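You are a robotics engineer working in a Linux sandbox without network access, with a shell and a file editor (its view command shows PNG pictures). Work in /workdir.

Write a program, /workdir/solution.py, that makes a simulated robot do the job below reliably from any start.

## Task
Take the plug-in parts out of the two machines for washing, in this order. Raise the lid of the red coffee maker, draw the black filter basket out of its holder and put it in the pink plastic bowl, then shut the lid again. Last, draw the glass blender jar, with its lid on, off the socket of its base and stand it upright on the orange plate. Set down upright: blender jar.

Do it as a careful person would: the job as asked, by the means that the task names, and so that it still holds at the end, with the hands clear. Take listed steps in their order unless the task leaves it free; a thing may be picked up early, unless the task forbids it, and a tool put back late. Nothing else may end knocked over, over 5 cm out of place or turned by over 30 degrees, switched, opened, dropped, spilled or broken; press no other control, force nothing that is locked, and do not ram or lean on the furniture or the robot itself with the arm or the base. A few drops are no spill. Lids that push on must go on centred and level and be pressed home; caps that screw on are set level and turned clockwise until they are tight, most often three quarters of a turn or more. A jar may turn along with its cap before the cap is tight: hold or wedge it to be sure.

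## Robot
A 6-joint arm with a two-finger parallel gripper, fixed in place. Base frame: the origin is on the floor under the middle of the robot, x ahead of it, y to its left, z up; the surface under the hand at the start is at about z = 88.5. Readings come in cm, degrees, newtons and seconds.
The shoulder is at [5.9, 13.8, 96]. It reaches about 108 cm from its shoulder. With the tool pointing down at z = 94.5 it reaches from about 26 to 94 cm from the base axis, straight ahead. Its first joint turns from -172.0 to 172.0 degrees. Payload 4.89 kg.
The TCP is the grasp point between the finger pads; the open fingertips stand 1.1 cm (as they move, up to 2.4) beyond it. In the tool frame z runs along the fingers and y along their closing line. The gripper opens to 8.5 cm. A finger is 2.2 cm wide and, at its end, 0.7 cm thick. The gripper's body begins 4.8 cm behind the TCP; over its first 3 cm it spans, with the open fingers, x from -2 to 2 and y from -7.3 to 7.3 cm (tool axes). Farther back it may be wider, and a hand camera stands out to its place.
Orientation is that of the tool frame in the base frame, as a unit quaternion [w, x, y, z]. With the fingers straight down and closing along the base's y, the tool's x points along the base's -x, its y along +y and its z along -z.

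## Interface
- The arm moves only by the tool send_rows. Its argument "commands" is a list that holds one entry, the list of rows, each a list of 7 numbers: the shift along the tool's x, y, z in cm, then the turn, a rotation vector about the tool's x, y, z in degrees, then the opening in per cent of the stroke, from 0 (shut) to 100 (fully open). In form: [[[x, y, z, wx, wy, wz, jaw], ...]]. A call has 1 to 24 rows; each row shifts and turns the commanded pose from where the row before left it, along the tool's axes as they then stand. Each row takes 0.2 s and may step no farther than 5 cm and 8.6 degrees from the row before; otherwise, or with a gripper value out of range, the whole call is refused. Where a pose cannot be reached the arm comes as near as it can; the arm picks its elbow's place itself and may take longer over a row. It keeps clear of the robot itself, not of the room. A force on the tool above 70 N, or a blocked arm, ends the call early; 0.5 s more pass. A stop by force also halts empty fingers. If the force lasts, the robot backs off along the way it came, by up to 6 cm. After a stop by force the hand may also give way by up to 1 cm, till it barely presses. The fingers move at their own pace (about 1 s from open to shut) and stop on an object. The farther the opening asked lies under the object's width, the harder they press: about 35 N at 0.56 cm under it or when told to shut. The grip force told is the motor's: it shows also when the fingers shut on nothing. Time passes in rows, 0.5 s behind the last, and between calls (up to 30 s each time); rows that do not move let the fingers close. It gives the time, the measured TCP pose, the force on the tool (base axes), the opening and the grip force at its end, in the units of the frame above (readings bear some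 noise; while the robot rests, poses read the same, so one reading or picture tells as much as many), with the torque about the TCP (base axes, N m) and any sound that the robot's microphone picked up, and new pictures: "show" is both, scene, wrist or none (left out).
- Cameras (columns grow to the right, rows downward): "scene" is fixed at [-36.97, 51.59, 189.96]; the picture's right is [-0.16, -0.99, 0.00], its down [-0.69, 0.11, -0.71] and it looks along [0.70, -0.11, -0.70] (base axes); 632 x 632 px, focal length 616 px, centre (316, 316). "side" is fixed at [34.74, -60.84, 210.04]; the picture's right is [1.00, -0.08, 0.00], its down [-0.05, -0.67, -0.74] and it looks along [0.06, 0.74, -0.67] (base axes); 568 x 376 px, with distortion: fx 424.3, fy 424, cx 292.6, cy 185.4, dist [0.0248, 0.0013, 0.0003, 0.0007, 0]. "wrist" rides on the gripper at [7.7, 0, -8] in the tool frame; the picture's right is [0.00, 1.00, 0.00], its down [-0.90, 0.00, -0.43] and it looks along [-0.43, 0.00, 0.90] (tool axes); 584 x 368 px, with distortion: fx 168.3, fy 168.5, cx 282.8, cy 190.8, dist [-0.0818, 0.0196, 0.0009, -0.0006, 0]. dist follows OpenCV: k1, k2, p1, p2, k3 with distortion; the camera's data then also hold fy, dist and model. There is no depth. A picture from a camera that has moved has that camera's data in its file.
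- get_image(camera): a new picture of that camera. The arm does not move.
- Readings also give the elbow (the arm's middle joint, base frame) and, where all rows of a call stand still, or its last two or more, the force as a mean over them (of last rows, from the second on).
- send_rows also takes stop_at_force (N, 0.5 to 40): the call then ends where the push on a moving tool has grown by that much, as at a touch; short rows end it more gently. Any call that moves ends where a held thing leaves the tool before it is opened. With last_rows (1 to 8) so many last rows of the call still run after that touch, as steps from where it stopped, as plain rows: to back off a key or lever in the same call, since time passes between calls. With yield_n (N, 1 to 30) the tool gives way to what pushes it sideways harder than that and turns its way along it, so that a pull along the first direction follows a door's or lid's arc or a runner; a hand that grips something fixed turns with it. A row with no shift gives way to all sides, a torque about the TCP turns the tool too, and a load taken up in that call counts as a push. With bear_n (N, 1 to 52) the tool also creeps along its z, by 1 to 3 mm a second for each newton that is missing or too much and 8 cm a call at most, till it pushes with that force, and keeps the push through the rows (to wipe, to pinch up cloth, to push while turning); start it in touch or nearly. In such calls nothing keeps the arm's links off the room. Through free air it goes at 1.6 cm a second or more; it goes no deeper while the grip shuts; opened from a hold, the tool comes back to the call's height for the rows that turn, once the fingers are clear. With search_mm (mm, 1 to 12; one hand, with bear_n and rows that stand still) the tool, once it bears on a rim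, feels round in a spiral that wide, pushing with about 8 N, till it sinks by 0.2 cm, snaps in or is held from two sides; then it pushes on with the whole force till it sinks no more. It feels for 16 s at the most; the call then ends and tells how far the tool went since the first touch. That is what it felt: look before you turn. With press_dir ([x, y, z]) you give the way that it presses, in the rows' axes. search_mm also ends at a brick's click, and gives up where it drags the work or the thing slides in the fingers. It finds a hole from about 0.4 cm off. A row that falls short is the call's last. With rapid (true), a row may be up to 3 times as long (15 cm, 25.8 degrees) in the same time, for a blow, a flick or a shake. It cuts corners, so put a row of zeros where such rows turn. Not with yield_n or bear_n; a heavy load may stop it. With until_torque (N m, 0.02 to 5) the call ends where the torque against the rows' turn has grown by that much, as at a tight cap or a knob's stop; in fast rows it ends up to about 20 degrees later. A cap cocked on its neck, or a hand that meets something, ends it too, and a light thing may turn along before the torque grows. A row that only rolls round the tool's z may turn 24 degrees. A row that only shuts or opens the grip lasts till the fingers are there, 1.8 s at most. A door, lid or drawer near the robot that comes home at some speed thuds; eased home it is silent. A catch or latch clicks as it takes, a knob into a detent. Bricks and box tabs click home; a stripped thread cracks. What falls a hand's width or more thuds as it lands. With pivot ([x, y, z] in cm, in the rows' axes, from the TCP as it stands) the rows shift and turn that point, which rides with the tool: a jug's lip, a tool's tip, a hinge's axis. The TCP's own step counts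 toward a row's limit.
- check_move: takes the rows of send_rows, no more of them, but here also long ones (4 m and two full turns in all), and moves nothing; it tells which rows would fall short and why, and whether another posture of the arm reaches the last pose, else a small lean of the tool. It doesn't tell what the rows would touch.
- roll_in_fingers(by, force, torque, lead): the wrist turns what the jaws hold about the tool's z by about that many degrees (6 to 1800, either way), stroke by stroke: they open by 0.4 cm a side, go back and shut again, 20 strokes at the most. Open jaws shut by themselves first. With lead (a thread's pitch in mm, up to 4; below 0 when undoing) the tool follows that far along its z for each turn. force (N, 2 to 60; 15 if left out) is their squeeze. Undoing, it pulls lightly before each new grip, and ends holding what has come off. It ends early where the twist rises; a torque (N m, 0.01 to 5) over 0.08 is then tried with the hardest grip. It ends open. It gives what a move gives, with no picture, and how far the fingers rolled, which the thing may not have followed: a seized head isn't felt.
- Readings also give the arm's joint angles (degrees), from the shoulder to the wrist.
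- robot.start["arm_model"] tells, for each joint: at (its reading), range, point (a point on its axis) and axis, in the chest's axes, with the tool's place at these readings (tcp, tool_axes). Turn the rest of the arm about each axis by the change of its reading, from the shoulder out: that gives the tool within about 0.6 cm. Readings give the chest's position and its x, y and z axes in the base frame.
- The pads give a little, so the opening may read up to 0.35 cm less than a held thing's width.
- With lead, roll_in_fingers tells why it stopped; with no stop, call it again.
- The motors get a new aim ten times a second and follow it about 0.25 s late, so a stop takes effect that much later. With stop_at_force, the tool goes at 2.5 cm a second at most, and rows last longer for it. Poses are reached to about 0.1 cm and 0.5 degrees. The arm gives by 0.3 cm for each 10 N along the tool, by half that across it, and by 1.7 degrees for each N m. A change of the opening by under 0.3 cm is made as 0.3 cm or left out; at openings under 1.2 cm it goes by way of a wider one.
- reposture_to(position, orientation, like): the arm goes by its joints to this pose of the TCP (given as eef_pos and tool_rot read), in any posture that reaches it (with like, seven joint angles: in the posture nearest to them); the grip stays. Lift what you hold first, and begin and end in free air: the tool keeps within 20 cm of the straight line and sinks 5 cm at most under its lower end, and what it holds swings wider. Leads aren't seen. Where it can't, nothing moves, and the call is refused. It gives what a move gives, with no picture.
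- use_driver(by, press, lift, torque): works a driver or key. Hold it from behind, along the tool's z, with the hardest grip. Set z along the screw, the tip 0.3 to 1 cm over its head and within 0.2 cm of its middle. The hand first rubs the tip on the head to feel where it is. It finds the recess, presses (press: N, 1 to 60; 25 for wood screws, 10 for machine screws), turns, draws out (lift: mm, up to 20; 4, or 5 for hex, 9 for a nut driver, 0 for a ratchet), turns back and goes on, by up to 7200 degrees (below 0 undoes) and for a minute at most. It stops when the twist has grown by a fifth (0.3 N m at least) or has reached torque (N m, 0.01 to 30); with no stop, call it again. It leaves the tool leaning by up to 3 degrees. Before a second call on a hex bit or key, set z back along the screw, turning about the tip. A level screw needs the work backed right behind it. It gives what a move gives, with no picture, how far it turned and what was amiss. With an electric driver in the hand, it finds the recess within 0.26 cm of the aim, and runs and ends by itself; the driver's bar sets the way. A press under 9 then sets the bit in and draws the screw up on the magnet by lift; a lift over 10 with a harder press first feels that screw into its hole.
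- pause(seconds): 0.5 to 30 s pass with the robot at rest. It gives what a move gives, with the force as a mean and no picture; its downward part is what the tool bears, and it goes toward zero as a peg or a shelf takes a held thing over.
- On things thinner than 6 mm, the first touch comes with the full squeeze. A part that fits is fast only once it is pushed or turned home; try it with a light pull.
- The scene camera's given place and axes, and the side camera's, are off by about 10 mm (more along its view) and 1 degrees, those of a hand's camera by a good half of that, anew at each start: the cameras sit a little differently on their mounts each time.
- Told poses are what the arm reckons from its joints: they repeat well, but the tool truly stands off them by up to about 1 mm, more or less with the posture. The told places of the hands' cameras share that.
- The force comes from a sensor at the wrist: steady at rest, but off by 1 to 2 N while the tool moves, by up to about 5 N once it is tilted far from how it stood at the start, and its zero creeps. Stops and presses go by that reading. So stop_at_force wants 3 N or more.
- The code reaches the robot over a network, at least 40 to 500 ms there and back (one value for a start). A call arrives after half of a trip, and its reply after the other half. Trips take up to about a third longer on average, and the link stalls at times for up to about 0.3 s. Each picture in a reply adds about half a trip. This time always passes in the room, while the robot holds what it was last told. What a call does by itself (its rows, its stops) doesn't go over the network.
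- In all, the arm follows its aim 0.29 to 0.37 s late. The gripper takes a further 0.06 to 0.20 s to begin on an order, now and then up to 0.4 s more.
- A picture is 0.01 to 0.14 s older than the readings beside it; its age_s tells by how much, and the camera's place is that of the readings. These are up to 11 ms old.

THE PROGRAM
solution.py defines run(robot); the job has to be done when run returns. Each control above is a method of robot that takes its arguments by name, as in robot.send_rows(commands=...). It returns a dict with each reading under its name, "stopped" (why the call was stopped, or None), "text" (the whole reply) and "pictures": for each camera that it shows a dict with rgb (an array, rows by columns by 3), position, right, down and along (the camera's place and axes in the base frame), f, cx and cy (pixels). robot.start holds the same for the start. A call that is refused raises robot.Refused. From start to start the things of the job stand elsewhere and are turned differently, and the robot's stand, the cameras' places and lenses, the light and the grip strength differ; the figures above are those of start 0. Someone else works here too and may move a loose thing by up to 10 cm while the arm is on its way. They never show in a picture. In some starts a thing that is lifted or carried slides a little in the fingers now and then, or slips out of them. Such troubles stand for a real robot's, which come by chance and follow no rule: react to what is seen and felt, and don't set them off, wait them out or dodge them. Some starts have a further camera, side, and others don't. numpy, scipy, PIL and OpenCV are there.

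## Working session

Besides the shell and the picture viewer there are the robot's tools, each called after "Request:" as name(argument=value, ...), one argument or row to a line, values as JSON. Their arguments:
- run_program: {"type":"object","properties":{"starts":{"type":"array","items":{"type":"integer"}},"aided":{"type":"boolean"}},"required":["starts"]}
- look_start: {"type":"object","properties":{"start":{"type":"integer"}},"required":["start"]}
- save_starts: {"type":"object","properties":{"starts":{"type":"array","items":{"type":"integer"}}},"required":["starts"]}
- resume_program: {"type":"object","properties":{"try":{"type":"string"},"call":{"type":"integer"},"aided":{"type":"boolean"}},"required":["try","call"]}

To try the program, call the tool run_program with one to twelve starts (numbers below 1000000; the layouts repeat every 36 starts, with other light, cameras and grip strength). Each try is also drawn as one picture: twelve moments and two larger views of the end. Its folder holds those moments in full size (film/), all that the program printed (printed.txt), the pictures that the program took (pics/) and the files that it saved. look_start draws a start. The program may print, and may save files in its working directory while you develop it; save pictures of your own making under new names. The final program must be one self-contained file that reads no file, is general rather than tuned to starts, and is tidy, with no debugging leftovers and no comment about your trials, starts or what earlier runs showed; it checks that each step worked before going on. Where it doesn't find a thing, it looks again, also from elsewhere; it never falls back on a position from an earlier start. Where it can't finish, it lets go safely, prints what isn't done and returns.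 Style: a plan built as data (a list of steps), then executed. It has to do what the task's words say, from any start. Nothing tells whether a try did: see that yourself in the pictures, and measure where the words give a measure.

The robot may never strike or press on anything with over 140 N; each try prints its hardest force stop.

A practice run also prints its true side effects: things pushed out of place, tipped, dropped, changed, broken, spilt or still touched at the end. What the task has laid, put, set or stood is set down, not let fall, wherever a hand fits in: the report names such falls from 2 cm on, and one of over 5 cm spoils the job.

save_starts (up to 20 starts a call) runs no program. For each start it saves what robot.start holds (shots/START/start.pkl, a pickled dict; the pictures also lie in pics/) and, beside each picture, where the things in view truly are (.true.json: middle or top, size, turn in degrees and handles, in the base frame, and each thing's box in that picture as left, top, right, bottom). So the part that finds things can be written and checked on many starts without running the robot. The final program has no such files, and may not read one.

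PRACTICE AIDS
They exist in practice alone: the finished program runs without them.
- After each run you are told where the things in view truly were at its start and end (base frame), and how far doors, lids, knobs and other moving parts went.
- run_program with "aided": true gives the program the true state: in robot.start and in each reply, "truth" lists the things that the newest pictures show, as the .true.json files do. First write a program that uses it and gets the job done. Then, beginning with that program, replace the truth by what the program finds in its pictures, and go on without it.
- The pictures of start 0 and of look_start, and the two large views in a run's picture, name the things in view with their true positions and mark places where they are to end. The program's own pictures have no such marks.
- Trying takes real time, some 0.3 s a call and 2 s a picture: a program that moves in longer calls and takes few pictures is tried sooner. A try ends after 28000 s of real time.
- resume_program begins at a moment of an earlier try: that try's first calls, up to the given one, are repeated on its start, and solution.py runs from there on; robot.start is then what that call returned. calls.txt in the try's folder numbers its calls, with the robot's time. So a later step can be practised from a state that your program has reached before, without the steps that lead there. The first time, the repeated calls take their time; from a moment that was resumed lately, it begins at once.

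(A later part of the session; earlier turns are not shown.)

Request:
run_program(
  starts=[144000,144003,144007,144010,144013,144016,144019,144022,144025,144027,144030,144033],
  aided=false,
)

```text
start 144000: the program ran to its end; ended at 253 s after 117 calls; force stops 0; side effects: none; picture: runs/041_start144000/film.png
truly, at the start (base frame, cm): coffee maker lid middle [73.4, 54.7, 120.2], turned to 8.8 degrees (shut 0.0, open 82.0); filter basket middle [71.4, 52.3, 113.0], turned -39.0 degrees; plastic bowl middle [56.7, 11.6, 91.8], turned -127.0 degrees; blender jar middle [39.7, 92.4, 113.8], turned 153.0 degrees; plastic plate middle [17.1, 51.8, 89.5], turned -154.0 degrees
truly, at the end (base frame, cm): coffee maker lid middle [73.4, 54.6, 118.7], turned to -0.0 degrees (shut 0.0, open 82.0); filter basket middle [56.8, 11.5, 94.1], turned -38.0 degrees; plastic bowl middle [56.8, 11.6, 91.8], turned -127.0 degrees; blender jar middle [15.9, 53.0, 101.0], turned 155.0 degrees; plastic plate middle [17.1, 51.8, 89.5], turned -154.0 degrees; blender lid middle [17.6, 52.2, 113.6], turned -25.0 degrees; blender rotor middle [17.5, 52.2, 92.7], turned to 0.0 degrees (shut 0.0, open 360.0); coffee carafe middle [68.3, 53.0, 99.6], turned 166.0 degrees; coffee maker switch middle [64.2, 47.1, 90.3], slid to -0.0 (shut 0.0, open 0.3); moka pot top middle [58.7, 73.1, 102.9], turned 15.0 degrees
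truly, parts that move: coffee maker lid turns from 0 (shut) to 82 (open) degrees: 8.8 at the start, -0 to 79.2 on the way, -0 at the end; coffee maker switch slides from 0 (shut) to 3 (open) mm: -0 at the start, -0 to -0 on the way, -0 at the end; squeezer arm turns from 0 (shut) to 130 (open) degrees: 0 at the start, 0 to 0 on the way, 0 at the end; sandwich maker lid turns from 0 (shut) to 100 (open) degrees: -0 at the start, -0 to -0 on the way, -0 at the end; cutlery chest upper drawer slides from 0 (shut) to 380 (open) mm: 0 at the start, 0 to 0 on the way, 0 at the end; microwave power dial turns from 0 (shut) to 140 (open) degrees: 0 at the start, 0 to 0 on the way, 0 at the end; microwave time dial turns from 0 (shut) to 240 (open) degrees: -0 at the start, -0 to -0 on the way, -0 at the end; blender dial turns from 0 (shut) to 120 (open) degrees: 0 at the start, 0 to 0 on the way, 0 at the end
Done: bring the hand down to the counter
Done: find the machines, the bowl and the plate
Done: measure the coffee maker
Done: raise the coffee maker's lid
Done: put the filter basket in the bowl
Done: shut the coffee maker's lid
Done: stand the blender jar on the plate

start 144003: the program ran to its end; ended at 241 s after 117 calls; force stops 0; side effects: none; picture: runs/041_start144003/film.png
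truly, at the start (base frame, cm): coffee maker lid middle [77.0, 44.1, 120.2], turned to 8.8 degrees (shut 0.0, open 82.0); filter basket middle [74.9, 41.7, 113.0], turned -39.0 degrees; plastic bowl middle [54.0, 11.0, 91.8], turned -103.0 degrees; blender jar middle [43.3, 81.8, 113.8], turned 153.0 degrees; plastic plate middle [21.6, 55.2, 89.5], turned -5.0 degrees
truly, at the end (base frame, cm): coffee maker lid middle [76.7, 44.0, 118.7], turned to -0.0 degrees (shut 0.0, open 82.0); filter basket middle [54.0, 11.1, 94.1], turned -38.0 degrees; plastic bowl middle [54.0, 11.1, 91.8], turned -103.0 degrees; blender jar middle [20.2, 55.9, 101.0], turned 159.0 degrees; plastic plate middle [21.6, 55.2, 89.5], turned -5.0 degrees; blender lid middle [22.0, 55.2, 113.6], turned -21.0 degrees; blender rotor middle [21.9, 55.2, 92.7], turned to 0.0 degrees (shut 0.0, open 360.0); moka pot top middle [62.3, 62.5, 102.9], turned 15.0 degrees; coffee carafe middle [71.7, 42.3, 99.6], turned 167.0 degrees; blender dial middle [41.5, 74.2, 94.9], turned to 0.0 degrees (shut 0.0, open 120.0); moka pot middle [60.3, 62.0, 92.5], turned 15.0 degrees; microwave power dial middle [22.9, 79.7, 106.3], turned to 0.0 degrees (shut 0.0, open 140.0); coffee maker switch middle [67.7, 36.4, 90.3], slid to -0.0 (shut 0.0, open 0.3)
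truly, parts that move: coffee maker lid turns from 0 (shut) to 82 (open) degrees: 8.8 at the start, -0 to 78.7 on the way, -0 at the end; microwave power dial turns from 0 (shut) to 140 (open) degrees: 0 at the start, 0 to 0 on the way, 0 at the end; microwave time dial turns from 0 (shut) to 240 (open) degrees: -0 at the start, -0 to -0 on the way, -0 at the end; coffee maker switch slides from 0 (shut) to 3 (open) mm: -0 at the start, -0 to -0 on the way, -0 at the end; squeezer arm turns from 0 (shut) to 130 (open) degrees: 0 at the start, 0 to 0 on the way, 0 at the end; cutlery chest upper drawer slides from 0 (shut) to 380 (open) mm: 0 at the start, 0 to 0 on the way, 0 at the end; microwave start button slides from 0 (shut) to 3 (open) mm: -0 at the start, -0 to -0 on the way, -0 at the end; blender rotor turns from 0 (shut) to 360 (open) degrees: 0 at the start, 0 to 0 on the way, 0 at the end
Done: bring the hand down to the counter
Done: find the machines, the bowl and the plate
Done: measure the coffee maker
Done: raise the coffee maker's lid
Done: put the filter basket in the bowl
Done: shut the coffee maker's lid
Done: stand the blender jar on the plate

start 144007: the program ran to its end; ended at 273 s after 115 calls; force stops 0; side effects: none; picture: runs/041_start144007/film.png
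truly, at the start (base frame, cm): coffee maker lid middle [85.6, -23.2, 120.2], turned to 8.8 degrees (shut 0.0, open 82.0); filter basket middle [82.5, -23.5, 113.0], turned -84.0 degrees; plastic bowl middle [54.1, -34.0, 91.8], turned 134.0 degrees; blender jar middle [88.4, 27.3, 113.8], turned 108.0 degrees; plastic plate middle [56.6, 10.2, 89.5], turned 6.0 degrees
truly, at the end (base frame, cm): coffee maker lid middle [85.4, -23.1, 118.7], turned to -0.0 degrees (shut 0.0, open 82.0); filter basket middle [54.1, -33.9, 94.1], turned -82.0 degrees; plastic bowl middle [54.1, -34.0, 91.8], turned 133.0 degrees; blender jar middle [56.9, 12.3, 101.0], turned 86.0 degrees; plastic plate middle [56.6, 10.2, 89.5], turned 6.0 degrees; blender lid middle [56.8, 10.4, 113.6], turned -94.0 degrees; blender rotor middle [56.7, 10.5, 92.7], turned to 0.0 degrees (shut 0.0, open 360.0); coffee carafe middle [80.6, -20.8, 99.6], turned 122.0 degrees; coffee maker switch middle [73.6, -22.1, 90.3], slid to -0.0 (shut 0.0, open 0.3); moka pot top middle [88.2, 0.2, 102.9], turned -30.0 degrees; coffee maker middle [84.6, -23.2, 103.3], turned -83.0 degrees; moka pot middle [86.5, 1.2, 92.5], turned -30.0 degrees; strainer middle [99.5, -2.9, 119.7], turned -90.0 degrees
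truly, parts that move: coffee maker lid turns from 0 (shut) to 82 (open) degrees: 8.8 at the start, -0 to 78.7 on the way, -0 at the end; microwave power dial turns from 0 (shut) to 140 (open) degrees: 0 at the start, 0 to 0 on the way, 0 at the end; microwave time dial turns from 0 (shut) to 240 (open) degrees: -0 at the start, -0 to -0 on the way, -0 at the end; microwave door turns from 0 (shut) to 95 (open) degrees: 0 at the start, 0 to 0 on the way, 0 at the end; microwave stop button slides from 0 (shut) to 3 (open) mm: -0 at the start, -0 to -0 on the way, -0 at the end; microwave start button slides from 0 (shut) to 3 (open) mm: -0 at the start, -0 to -0 on the way, -0 at the end; blender dial turns from 0 (shut) to 120 (open) degrees: 0 at the start, 0 to 0 on the way, 0 at the end; corner cupboard right door turns from 0 (shut) to 100 (open) degrees: 0 at the start, 0 to 0 on the way, 0 at the end
Done: bring the hand down to the counter
Done: find the machines, the bowl and the plate
Done: measure the coffee maker
Done: raise the coffee maker's lid
Done: put the filter basket in the bowl
Done: shut the coffee maker's lid
Done: stand the blender jar on the plate

start 144010: the program ran to its end; ended at 259 s after 117 calls; force stops 0; side effects: none; picture: runs/041_start144010/film.png
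truly, at the start (base frame, cm): coffee maker lid middle [80.6, -18.2, 120.2], turned to 8.8 degrees (shut 0.0, open 82.0); filter basket middle [77.5, -18.5, 113.0], turned -84.0 degrees; plastic bowl middle [47.4, -34.0, 91.8], turned 67.0 degrees; blender jar middle [83.4, 32.3, 113.8], turned 108.0 degrees; plastic plate middle [48.4, -4.9, 89.5], turned -157.0 degrees; moka pot top middle [83.2, 5.2, 102.9], turned -30.0 degrees; coffee carafe middle [75.8, -15.8, 99.6], turned 121.0 degrees; moka pot middle [81.5, 6.2, 92.5], turned -30.0 degrees; coffee maker switch middle [68.8, -17.0, 90.3], slid to -0.0 (shut 0.0, open 0.3); coffee maker middle [79.7, -18.3, 103.3], turned -84.0 degrees; blender dial middle [76.8, 28.2, 94.9], turned to 0.0 degrees (shut 0.0, open 120.0); strainer middle [94.5, 2.1, 119.7], turned -90.0 degrees; strainer middle [94.6, 17.1, 119.1], turned -90.0 degrees; blender base middle [84.0, 30.5, 95.8], turned -72.0 degrees; blender lid middle [84.0, 30.5, 126.4], turned -72.0 degrees; coffee maker plug middle [96.8, -21.0, 94.5], turned -90.0 degrees
truly, at the end (base frame, cm): coffee maker lid middle [80.4, -18.1, 118.7], turned to -0.0 degrees (shut 0.0, open 82.0); filter basket middle [47.4, -34.0, 94.1], turned -83.0 degrees; plastic bowl middle [47.4, -34.0, 91.8], turned 67.0 degrees; blender jar middle [49.7, -3.8, 101.0], turned 52.0 degrees; plastic plate middle [48.4, -4.9, 89.5], turned -157.0 degrees; blender lid middle [48.6, -5.3, 113.6], turned -128.0 degrees; blender rotor middle [48.6, -5.3, 92.7], turned to 0.0 degrees (shut 0.0, open 360.0); coffee carafe middle [75.6, -15.8, 99.6], turned 122.0 degrees; coffee maker switch middle [68.6, -17.1, 90.3], slid to -0.0 (shut 0.0, open 0.3); coffee maker middle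 [79.6, -18.2, 103.3], turned -83.0 degrees
truly, parts that move: coffee maker lid turns from 0 (shut) to 82 (open) degrees: 8.8 at the start, -0 to 78.7 on the way, -0 at the end; coffee maker switch slides from 0 (shut) to 3 (open) mm: -0 at the start, -0 to -0 on the way, -0 at the end; blender dial turns from 0 (shut) to 120 (open) degrees: 0 at the start, 0 to 0 on the way, 0 at the end; microwave power dial turns from 0 (shut) to 140 (open) degrees: 0 at the start, 0 to 0 on the way, 0 at the end; microwave time dial turns from 0 (shut) to 240 (open) degrees: -0 at the start, -0 to -0 on the way, -0 at the end; microwave door turns from 0 (shut) to 95 (open) degrees: 0 at the start, 0 to 0 on the way, 0 at the end; microwave start button slides from 0 (shut) to 3 (open) mm: -0 at the start, -0 to -0 on the way, -0 at the end; microwave stop button slides from 0 (shut) to 3 (open) mm: -0 at the start, -0 to -0 on the way, -0 at the end
Done: bring the hand down to the counter
Done: find the machines, the bowl and the plate
Done: measure the coffee maker
Done: raise the coffee maker's lid
Done: put the filter basket in the bowl
Done: shut the coffee maker's lid
Done: stand the blender jar on the plate

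start 144013: the program ran to its end; ended at 238 s after 117 calls; force stops 0; side effects: none; picture: runs/041_start144013/film.png
truly, at the start (base frame, cm): coffee maker lid middle [85.6, -13.2, 120.2], turned to 8.8 degrees (shut 0.0, open 82.0); filter basket middle [82.5, -13.5, 113.0], turned -84.0 degrees; plastic bowl middle [61.1, 4.3, 91.8], turned 176.0 degrees; blender jar middle [88.4, 37.3, 113.8], turned 108.0 degrees; plastic plate middle [59.5, 35.9, 89.5], turned -94.0 degrees
truly, at the end (base frame, cm): coffee maker lid middle [85.4, -13.2, 118.7], turned to -0.0 degrees (shut 0.0, open 82.0); filter basket middle [61.0, 4.4, 94.1], turned -83.0 degrees; plastic bowl middle [61.0, 4.3, 91.8], turned 176.0 degrees; blender jar middle [59.5, 37.8, 101.0], turned 114.0 degrees; plastic plate middle [59.5, 35.9, 89.5], turned -94.0 degrees; blender lid middle [60.2, 36.1, 113.6], turned -66.0 degrees; moka pot top middle [88.2, 10.2, 102.9], turned -30.0 degrees; blender rotor middle [60.2, 36.1, 92.7], turned to -0.0 degrees (shut 0.0, open 360.0); coffee carafe middle [80.6, -10.8, 99.6], turned 122.0 degrees; blender dial middle [81.8, 33.2, 94.9], turned to 0.0 degrees (shut 0.0, open 120.0); moka pot middle [86.5, 11.2, 92.5], turned -30.0 degrees; coffee maker switch middle [73.6, -12.2, 90.3], slid to -0.0 (shut 0.0, open 0.3); microwave power dial middle [72.5, 50.1, 106.3], turned to 0.0 degrees (shut 0.0, open 140.0); strainer middle [99.5, 7.1, 119.7], turned -90.0 degrees; strainer middle [99.6, 22.1, 119.1], turned -90.0 degrees; microwave time dial middle [72.5, 50.1, 100.0], turned to -0.0 degrees (shut 0.0, open 240.0)
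truly, parts that move: coffee maker lid turns from 0 (shut) to 82 (open) degrees: 8.8 at the start, -0 to 78.3 on the way, -0 at the end; microwave power dial turns from 0 (shut) to 140 (open) degrees: 0 at the start, 0 to 0 on the way, 0 at the end; blender dial turns from 0 (shut) to 120 (open) degrees: 0 at the start, 0 to 0 on the way, 0 at the end; microwave time dial turns from 0 (shut) to 240 (open) degrees: -0 at the start, -0 to -0 on the way, -0 at the end; coffee maker switch slides from 0 (shut) to 3 (open) mm: -0 at the start, -0 to -0 on the way, -0 at the end; squeezer arm turns from 0 (shut) to 130 (open) degrees: 0 at the start, 0 to 0 on the way, 0 at the end; sandwich maker lid turns from 0 (shut) to 100 (open) degrees: -0 at the start, -0 to -0 on the way, -0 at the end; blender rotor turns from 0 (shut) to 360 (open) degrees: 0 at the start, 0 to 0 on the way, -0 at the end
Done: bring the hand down to the counter
Done: find the machines, the bowl and the plate
Done: measure the coffee maker
Done: raise the coffee maker's lid
Done: put the filter basket in the bowl
Done: shut the coffee maker's lid
Done: stand the blender jar on the plate

start 144016: the program ran to its end; ended at 245 s after 119 calls; force stops 0; side effects: none; picture: runs/041_start144016/film.png
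truly, at the start (base frame, cm): coffee maker lid middle [85.6, -13.2, 120.2], turned to 8.8 degrees (shut 0.0, open 82.0); filter basket middle [82.5, -13.5, 113.0], turned -84.0 degrees; plastic bowl middle [55.6, -17.0, 91.8], turned 36.0 degrees; blender jar middle [88.4, 37.3, 113.8], turned 108.0 degrees; plastic plate middle [38.9, 25.0, 89.5], turned 5.0 degrees
truly, at the end (base frame, cm): coffee maker lid middle [85.4, -13.1, 118.7], turned to -0.0 degrees (shut 0.0, open 82.0); filter basket middle [55.6, -17.0, 94.1], turned -82.0 degrees; plastic bowl middle [55.6, -17.0, 91.8], turned 36.0 degrees; blender jar middle [38.9, 27.2, 101.0], turned 90.0 degrees; plastic plate middle [38.9, 25.0, 89.5], turned 5.0 degrees; blender lid middle [38.9, 25.4, 113.6], turned -90.0 degrees; blender rotor middle [38.8, 25.4, 92.7], turned to 0.0 degrees (shut 0.0, open 360.0); moka pot top middle [88.2, 10.2, 102.9], turned -30.0 degrees; coffee carafe middle [80.6, -10.8, 99.6], turned 122.0 degrees; coffee maker switch middle [73.6, -12.2, 90.3], slid to -0.0 (shut 0.0, open 0.3); blender dial middle [81.8, 33.2, 94.9], turned to 0.0 degrees (shut 0.0, open 120.0); moka pot middle [86.5, 11.2, 92.5], turned -30.0 degrees
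truly, parts that move: coffee maker lid turns from 0 (shut) to 82 (open) degrees: 8.8 at the start, -0 to 79.7 on the way, -0 at the end; microwave power dial turns from 0 (shut) to 140 (open) degrees: 0 at the start, 0 to 0 on the way, 0 at the end; blender dial turns from 0 (shut) to 120 (open) degrees: 0 at the start, 0 to 0 on the way, 0 at the end; coffee maker switch slides from 0 (shut) to 3 (open) mm: -0 at the start, -0 to -0 on the way, -0 at the end; squeezer arm turns from 0 (shut) to 130 (open) degrees: 0 at the start, 0 to 0 on the way, 0 at the end; sandwich maker lid turns from 0 (shut) to 100 (open) degrees: -0 at the start, -0 to -0 on the way, -0 at the end; microwave time dial turns from 0 (shut) to 240 (open) degrees: -0 at the start, -0 to -0 on the way, -0 at the end; microwave door turns from 0 (shut) to 95 (open) degrees: 0 at the start, 0 to 0 on the way, 0 at the end
Done: bring the hand down to the counter
Done: find the machines, the bowl and the plate
Done: measure the coffee maker
Done: raise the coffee maker's lid
Done: put the filter basket in the bowl
Done: shut the coffee maker's lid
Done: stand the blender jar on the plate

start 144019: the program ran to its end; ended at 279 s after 117 calls; force stops 0; side effects: none; picture: runs/041_start144019/film.png
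truly, at the start (base frame, cm): coffee maker lid middle [90.6, -23.2, 120.2], turned to 8.8 degrees (shut 0.0, open 82.0); filter basket middle [87.5, -23.5, 113.0], turned -84.0 degrees; plastic bowl middle [57.9, -27.5, 91.8], turned -34.0 degrees; blender jar middle [93.4, 27.3, 113.8], turned 108.0 degrees; plastic plate middle [59.0, 17.8, 89.5], turned -130.0 degrees
truly, at the end (base frame, cm): coffee maker lid middle [90.3, -23.1, 118.7], turned to -0.0 degrees (shut 0.0, open 82.0); filter basket middle [58.0, -27.6, 94.1], turned -84.0 degrees; plastic bowl middle [57.9, -27.5, 91.8], turned -34.0 degrees; blender jar middle [58.4, 19.7, 101.0], turned 107.0 degrees; plastic plate middle [59.0, 17.8, 89.5], turned -130.0 degrees; blender lid middle [59.0, 17.8, 113.6], turned -73.0 degrees; blender rotor middle [59.0, 17.9, 92.7], turned to 0.0 degrees (shut 0.0, open 360.0); coffee carafe middle [85.6, -20.8, 99.6], turned 122.0 degrees; moka pot top middle [93.2, 0.2, 102.9], turned -30.0 degrees; coffee maker switch middle [78.6, -22.2, 90.3], slid to -0.0 (shut 0.0, open 0.3); moka pot middle [91.5, 1.2, 92.5], turned -30.0 degrees
truly, parts that move: coffee maker lid turns from 0 (shut) to 82 (open) degrees: 8.8 at the start, -0 to 79.9 on the way, -0 at the end; microwave power dial turns from 0 (shut) to 140 (open) degrees: 0 at the start, 0 to 0 on the way, 0 at the end; microwave time dial turns from 0 (shut) to 240 (open) degrees: -0 at the start, -0 to -0 on the way, -0 at the end; microwave door turns from 0 (shut) to 95 (open) degrees: 0 at the start, 0 to 0 on the way, 0 at the end; microwave stop button slides from 0 (shut) to 3 (open) mm: -0 at the start, -0 to -0 on the way, -0 at the end; coffee maker switch slides from 0 (shut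) to 3 (open) mm: -0 at the start, -0 to -0 on the way, -0 at the end; squeezer arm turns from 0 (shut) to 130 (open) degrees: 0 at the start, 0 to 0 on the way, 0 at the end; sandwich maker lid turns from 0 (shut) to 100 (open) degrees: -0 at the start, -0 to -0 on the way, -0 at the end
Done: bring the hand down to the counter
Done: find the machines, the bowl and the plate
Done: measure the coffee maker
Done: raise the coffee maker's lid
Done: put the filter basket in the bowl
Done: shut the coffee maker's lid
Done: stand the blender jar on the plate

start 144022: the program ran to its end; ended at 247 s after 117 calls; force stops 0; side effects: none; picture: runs/041_start144022/film.png
truly, at the start (base frame, cm): coffee maker lid middle [85.6, -18.2, 120.2], turned to 8.8 degrees (shut 0.0, open 82.0); filter basket middle [82.5, -18.5, 113.0], turned -84.0 degrees; plastic bowl middle [42.2, -4.0, 91.8], turned -56.0 degrees; blender jar middle [88.4, 32.3, 113.8], turned 108.0 degrees; plastic plate middle [45.1, 21.8, 89.5], turned -92.0 degrees
truly, at the end (base frame, cm): coffee maker lid middle [85.3, -18.1, 118.7], turned to -0.0 degrees (shut 0.0, open 82.0); filter basket middle [41.9, -4.2, 94.1], turned -43.0 degrees; plastic bowl middle [42.2, -4.0, 91.8], turned -56.0 degrees; blender jar middle [45.5, 23.8, 101.0], turned 86.0 degrees; plastic plate middle [45.1, 21.8, 89.5], turned -92.0 degrees; blender lid middle [45.4, 21.9, 113.6], turned -94.0 degrees; blender rotor middle [45.4, 21.9, 92.7], turned to 0.0 degrees (shut 0.0, open 360.0); moka pot top middle [88.2, 5.2, 102.9], turned -30.0 degrees; coffee carafe middle [80.6, -15.8, 99.6], turned 122.0 degrees; coffee maker switch middle [73.6, -17.2, 90.3], slid to -0.0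 (shut 0.0, open 0.3); moka pot middle [86.5, 6.2, 92.5], turned -30.0 degrees; blender dial middle [81.8, 28.2, 94.9], turned to 0.0 degrees (shut 0.0, open 120.0)
truly, parts that move: coffee maker lid turns from 0 (shut) to 82 (open) degrees: 8.8 at the start, -0 to 79.6 on the way, -0 at the end; microwave power dial turns from 0 (shut) to 140 (open) degrees: 0 at the start, 0 to 0 on the way, 0 at the end; blender dial turns from 0 (shut) to 120 (open) degrees: 0 at the start, 0 to 0 on the way, 0 at the end; microwave time dial turns from 0 (shut) to 240 (open) degrees: -0 at the start, -0 to -0 on the way, -0 at the end; blender rotor turns from 0 (shut) to 360 (open) degrees: 0 at the start, 0 to 0 on the way, 0 at the end; microwave door turns from 0 (shut) to 95 (open) degrees: 0 at the start, 0 to 0 on the way, 0 at the end; coffee maker switch slides from 0 (shut) to 3 (open) mm: -0 at the start, -0 to -0 on the way, -0 at the end; squeezer arm turns from 0 (shut) to 130 (open) degrees: 0 at the start, 0 to 0 on the way, 0 at the end
Done: bring the hand down to the counter
Done: find the machines, the bowl and the plate
Done: measure the coffee maker
Done: raise the coffee maker's lid
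Done: put the filter basket in the bowl
Done: shut the coffee maker's lid
Done: stand the blender jar on the plate

start 144025: the program ran to its end; ended at 252 s after 115 calls; force stops 0; side effects: none; picture: runs/041_start144025/film.png
truly, at the start (base frame, cm): coffee maker lid middle [85.6, -23.2, 120.2], turned to 8.8 degrees (shut 0.0, open 82.0); filter basket middle [82.5, -23.5, 113.0], turned -84.0 degrees; plastic bowl middle [37.4, -7.8, 91.8], turned 161.0 degrees; blender jar middle [88.4, 27.3, 113.8], turned 108.0 degrees; plastic plate middle [56.0, 22.4, 89.5], turned 73.0 degrees; crockery cupboard middle door middle [53.1, -13.7, 178.5], turned to 70.0 degrees (shut 0.0, open 100.0); coffee cup middle [78.8, 17.8, 158.8], turned -99.0 degrees
truly, at the end (base frame, cm): coffee maker lid middle [85.4, -23.2, 118.7], turned to -0.0 degrees (shut 0.0, open 82.0); filter basket middle [37.4, -7.8, 94.1], turned -42.0 degrees; plastic bowl middle [37.4, -7.8, 91.8], turned 161.0 degrees; blender jar middle [55.6, 24.6, 101.0], turned 99.0 degrees; plastic plate middle [56.0, 22.4, 89.5], turned 73.0 degrees; blender lid middle [55.9, 22.8, 113.6], turned -81.0 degrees; blender rotor middle [55.9, 22.8, 92.7], turned to 0.0 degrees (shut 0.0, open 360.0); moka pot top middle [88.2, 0.2, 102.9], turned -30.0 degrees; coffee carafe middle [80.6, -20.8, 99.6], turned 122.0 degrees; blender dial middle [81.8, 23.2, 94.9], turned to 0.0 degrees (shut 0.0, open 120.0); moka pot middle [86.5, 1.2, 92.5], turned -30.0 degrees; microwave power dial middle [72.5, 40.1, 106.3], turned to 0.0 degrees (shut 0.0, open 140.0); coffee maker switch middle [73.6, -22.2, 90.3], slid to -0.0 (shut 0.0, open 0.3); strainer middle [99.5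, -2.9, 119.7], turned -90.0 degrees; strainer middle [99.6, 12.1, 119.1], turned -90.0 degrees
truly, parts that move: coffee maker lid turns from 0 (shut) to 82 (open) degrees: 8.8 at the start, -0 to 78.9 on the way, -0 at the end; crockery cupboard middle door turns from 0 (shut) to 100 (open) degrees: 70 at the start, 70 to 70 on the way, 70 at the end; microwave power dial turns from 0 (shut) to 140 (open) degrees: 0 at the start, 0 to 0 on the way, 0 at the end; microwave time dial turns from 0 (shut) to 240 (open) degrees: -0 at the start, -0 to -0 on the way, -0 at the end; blender dial turns from 0 (shut) to 120 (open) degrees: 0 at the start, 0 to 0 on the way, 0 at the end; microwave start button slides from 0 (shut) to 3 (open) mm: -0 at the start, -0 to -0 on the way, -0 at the end; microwave stop button slides from 0 (shut) to 3 (open) mm: -0 at the start, -0 to -0 on the way, -0 at the end; blender rotor turns from 0 (shut) to 360 (open) degrees: 0 at the start, 0 to 0 on the way, 0 at the end
Done: bring the hand down to the counter
Done: find the machines, the bowl and the plate
Done: measure the coffee maker
Done: raise the coffee maker's lid
Done: put the filter basket in the bowl
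Done: shut the coffee maker's lid
Done: stand the blender jar on the plate

start 144027: the program ran to its end; ended at 237 s after 115 calls; force stops 0; side effects: none; picture: runs/041_start144027/film.png
truly, at the start (base frame, cm): coffee maker lid middle [85.6, -18.2, 120.2], turned to 8.8 degrees (shut 0.0, open 82.0); filter basket middle [82.5, -18.5, 113.0], turned -84.0 degrees; plastic bowl middle [59.0, -16.5, 91.8], turned 107.0 degrees; blender jar middle [88.4, 32.3, 113.8], turned 108.0 degrees; plastic plate middle [50.8, 23.5, 89.5], turned -39.0 degrees
truly, at the end (base frame, cm): coffee maker lid middle [85.4, -18.1, 118.7], turned to -0.0 degrees (shut 0.0, open 82.0); filter basket middle [59.1, -16.4, 94.1], turned -82.0 degrees; plastic bowl middle [59.0, -16.5, 91.8], turned 107.0 degrees; blender jar middle [50.3, 25.2, 101.0], turned 94.0 degrees; plastic plate middle [50.8, 23.5, 89.5], turned -39.0 degrees; blender lid middle [50.6, 23.5, 113.6], turned -85.0 degrees; blender rotor middle [50.5, 23.4, 92.7], turned to 0.4 degrees (shut 0.0, open 360.0); moka pot top middle [88.2, 5.2, 102.9], turned -30.0 degrees; coffee carafe middle [80.6, -15.8, 99.6], turned 122.0 degrees; coffee maker switch middle [73.6, -17.2, 90.3], slid to -0.0 (shut 0.0, open 0.3); moka pot middle [86.5, 6.2, 92.5], turned -30.0 degrees; blender dial middle [81.8, 28.2, 94.9], turned to 0.0 degrees (shut 0.0, open 120.0); strainer middle [99.5, 2.1, 119.7], turned -90.0 degrees
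truly, parts that move: coffee maker lid turns from 0 (shut) to 82 (open) degrees: 8.8 at the start, -0 to 79 on the way, -0 at the end; microwave power dial turns from 0 (shut) to 140 (open) degrees: 0 at the start, 0 to 0 on the way, 0 at the end; blender dial turns from 0 (shut) to 120 (open) degrees: 0 at the start, 0 to 0 on the way, 0 at the end; microwave time dial turns from 0 (shut) to 240 (open) degrees: -0 at the start, -0 to -0 on the way, -0 at the end; blender rotor turns from 0 (shut) to 360 (open) degrees: 0 at the start, 0 to 0.5 on the way, 0.4 at the end; microwave door turns from 0 (shut) to 95 (open) degrees: 0 at the start, 0 to 0 on the way, 0 at the end; coffee maker switch slides from 0 (shut) to 3 (open) mm: -0 at the start, -0 to -0 on the way, -0 at the end; squeezer arm turns from 0 (shut) to 130 (open) degrees: 0 at the start, 0 to 0 on the way, 0 at the end
Done: bring the hand down to the counter
Done: find the machines, the bowl and the plate
Done: measure the coffee maker
Done: raise the coffee maker's lid
Done: put the filter basket in the bowl
Done: shut the coffee maker's lid
Done: stand the blender jar on the plate

start 144030: the program ran to its end; ended at 241 s after 117 calls; force stops 0; side effects: none; picture: runs/041_start144030/film.png
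truly, at the start (base frame, cm): coffee maker lid middle [85.6, -18.2, 120.2], turned to 8.8 degrees (shut 0.0, open 82.0); filter basket middle [82.5, -18.5, 113.0], turned -84.0 degrees; plastic bowl middle [56.9, -25.8, 91.8], turned 122.0 degrees; blender jar middle [88.4, 32.3, 113.8], turned 108.0 degrees; plastic plate middle [58.3, 20.3, 89.5], turned -42.0 degrees
truly, at the end (base frame, cm): coffee maker lid middle [85.4, -18.1, 118.7], turned to -0.0 degrees (shut 0.0, open 82.0); filter basket middle [57.0, -25.8, 94.1], turned -84.0 degrees; plastic bowl middle [56.9, -25.8, 91.8], turned 122.0 degrees; blender jar middle [58.0, 22.1, 101.0], turned 107.0 degrees; plastic plate middle [58.3, 20.3, 89.5], turned -42.0 degrees; blender lid middle [58.5, 20.3, 113.6], turned -73.0 degrees; blender rotor middle [58.5, 20.3, 92.7], turned to -0.0 degrees (shut 0.0, open 360.0); coffee carafe middle [80.6, -15.8, 99.6], turned 122.0 degrees; moka pot top middle [88.2, 5.2, 102.9], turned -30.0 degrees; coffee maker switch middle [73.6, -17.1, 90.3], slid to -0.0 (shut 0.0, open 0.3); moka pot middle [86.5, 6.2, 92.5], turned -30.0 degrees; coffee maker middle [84.6, -18.2, 103.3], turned -83.0 degrees; strainer middle [99.5, 2.1, 119.7], turned -90.0 degrees; blender dial middle [81.8, 28.2, 94.9], turned to 0.0 degrees (shut 0.0, open 120.0)
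truly, parts that move: coffee maker lid turns from 0 (shut) to 82 (open) degrees: 8.8 at the start, -0 to 78.6 on the way, -0 at the end; microwave power dial turns from 0 (shut) to 140 (open) degrees: 0 at the start, 0 to 0 on the way, 0 at the end; microwave time dial turns from 0 (shut) to 240 (open) degrees: -0 at the start, -0 to -0 on the way, -0 at the end; microwave stop button slides from 0 (shut) to 3 (open) mm: -0 at the start, -0 to -0 on the way, -0 at the end; microwave door turns from 0 (shut) to 95 (open) degrees: 0 at the start, 0 to 0 on the way, 0 at the end; microwave start button slides from 0 (shut) to 3 (open) mm: -0 at the start, -0 to -0 on the way, -0 at the end; blender dial turns from 0 (shut) to 120 (open) degrees: 0 at the start, 0 to 0 on the way, 0 at the end; coffee maker switch slides from 0 (shut) to 3 (open) mm: -0 at the start, -0 to -0 on the way, -0 at the end
Done: bring the hand down to the counter
Done: find the machines, the bowl and the plate
Done: measure the coffee maker
Done: raise the coffee maker's lid
Done: put the filter basket in the bowl
Done: shut the coffee maker's lid
Done: stand the blender jar on the plate

start 144033: the program ran to its end; ended at 258 s after 117 calls; force stops 0; side effects: none; picture: runs/041_start144033/film.png
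truly, at the start (base frame, cm): coffee maker lid middle [80.6, -18.2, 120.2], turned to 8.8 degrees (shut 0.0, open 82.0); filter basket middle [77.5, -18.5, 113.0], turned -84.0 degrees; plastic bowl middle [37.1, -11.8, 91.8], turned 97.0 degrees; blender jar middle [83.4, 32.3, 113.8], turned 108.0 degrees; plastic plate middle [43.8, 26.2, 89.5], turned 81.0 degrees; moka pot top middle [83.2, 5.2, 102.9], turned -30.0 degrees; moka pot middle [81.5, 6.2, 92.5], turned -30.0 degrees; coffee carafe middle [75.8, -15.8, 99.6], turned 121.0 degrees; blender dial middle [76.8, 28.2, 94.9], turned to 0.0 degrees (shut 0.0, open 120.0); coffee maker switch middle [68.8, -17.0, 90.3], slid to -0.0 (shut 0.0, open 0.3); blender rotor middle [84.0, 30.5, 105.5], turned to 0.0 degrees (shut 0.0, open 360.0); coffee maker middle [79.7, -18.3, 103.3], turned -84.0 degrees; strainer middle [94.5, 2.1, 119.7], turned -90.0 degrees; blender base middle [84.0, 30.5, 95.8], turned -72.0 degrees; strainer middle [94.6, 17.1, 119.1], turned -90.0 degrees; blender lid middle [84.0, 30.5, 126.4], turned -72.0 degrees
truly, at the end (base frame, cm): coffee maker lid middle [80.4, -18.2, 118.7], turned to -0.0 degrees (shut 0.0, open 82.0); filter basket middle [37.0, -11.9, 94.1], turned -43.0 degrees; plastic bowl middle [37.1, -11.8, 91.8], turned 97.0 degrees; blender jar middle [44.0, 27.8, 101.0], turned 93.0 degrees; plastic plate middle [43.8, 26.2, 89.5], turned 81.0 degrees; blender lid middle [44.1, 26.0, 113.6], turned -87.0 degrees; blender rotor middle [44.1, 26.0, 92.7], turned to 0.0 degrees (shut 0.0, open 360.0); moka pot top middle [83.2, 5.2, 102.9], turned -30.0 degrees; blender dial middle [76.8, 28.2, 94.9], turned to 0.0 degrees (shut 0.0, open 120.0); microwave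 power dial middle [67.5, 45.1, 106.3], turned to 0.0 degrees (shut 0.0, open 140.0); moka pot middle [81.5, 6.2, 92.5], turned -30.0 degrees; coffee carafe middle [75.6, -15.8, 99.6], turned 122.0 degrees; strainer middle [94.6, 17.1, 119.1], turned -90.0 degrees; microwave time dial middle [67.5, 45.1, 100.0], turned to -0.0 degrees (shut 0.0, open 240.0); strainer middle [94.5, 2.1, 119.7], turned -90.0 degrees; coffee maker switch middle [68.6, -17.2, 90.3], slid to -0.0 (shut 0.0, open 0.3)
truly, parts that move: coffee maker lid turns from 0 (shut) to 82 (open) degrees: 8.8 at the start, -0 to 79.3 on the way, -0 at the end; blender dial turns from 0 (shut) to 120 (open) degrees: 0 at the start, 0 to 0 on the way, 0 at the end; coffee maker switch slides from 0 (shut) to 3 (open) mm: -0 at the start, -0 to -0 on the way, -0 at the end; blender rotor turns from 0 (shut) to 360 (open) degrees: 0 at the start, 0 to 0 on the way, 0 at the end; microwave power dial turns from 0 (shut) to 140 (open) degrees: 0 at the start, 0 to 0 on the way, 0 at the end; microwave time dial turns from 0 (shut) to 240 (open) degrees: -0 at the start, -0 to -0 on the way, -0 at the end; microwave door turns from 0 (shut) to 95 (open) degrees: 0 at the start, 0 to 0 on the way, 0 at the end; microwave start button slides from 0 (shut) to 3 (open) mm: -0 at the start, -0 to -0 on the way, -0 at the end
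Done: bring the hand down to the counter
Done: find the machines, the bowl and the plate
Done: measure the coffee maker
Done: raise the coffee maker's lid
Done: put the filter basket in the bowl
Done: shut the coffee maker's lid
Done: stand the blender jar on the plate
```

```bash
cd /workdir && cmp solution.py runs/041_start144033/solution.py && echo same; python - <<'EOF'
from PIL import Image
import glob
ds=sorted(glob.glob('runs/041_*'))
im=Image.new('RGB',(400*4,400*3))
for i,d in enumerate(ds):
    fs=sorted(glob.glob(d+'/film/*'))
    f=[x for x in fs if 'wrist' not in x and 'side' not in x and x.endswith('.png')]
    if i==0: print(fs)
    im.paste(Image.open(f[min(11,len(f)-1)]).convert('RGB').resize((400,400)),(400*(i%4),400*(i//4)))
im.save('/tmp/ends.png')
EOF
```

```text
same
['runs/041_start144000/film/00_0s.png', 'runs/041_start144000/film/01_18s.png', 'runs/041_start144000/film/02_36s.png', 'runs/041_start144000/film/03_48s.png', 'runs/041_start144000/film/04_71s.png', 'runs/041_start144000/film/05_94s.png', 'runs/041_start144000/film/06_112s.png', 'runs/041_start144000/film/07_134s.png', 'runs/041_start144000/film/08_161s.png', 'runs/041_start144000/film/09_187s.png', 'runs/041_start144000/film/10_222s.png', 'runs/041_start144000/film/11_253s.png']
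```

View /tmp/ends.png

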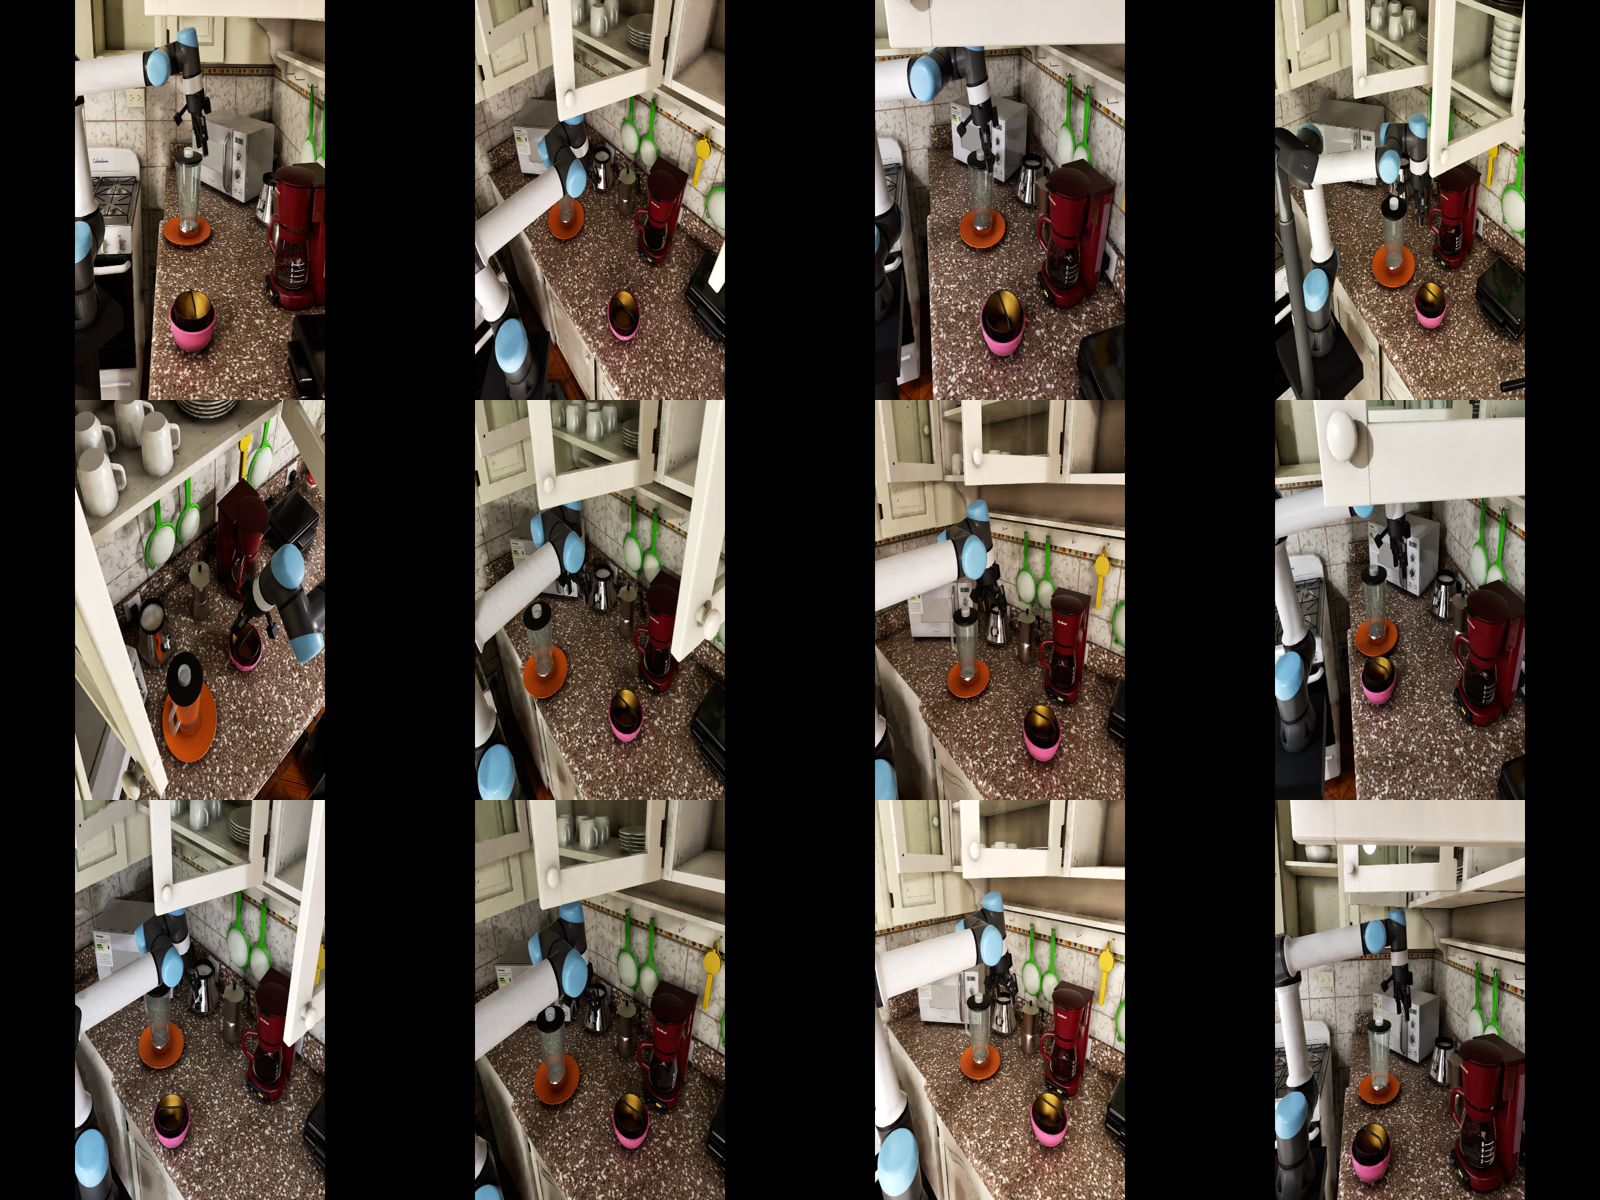

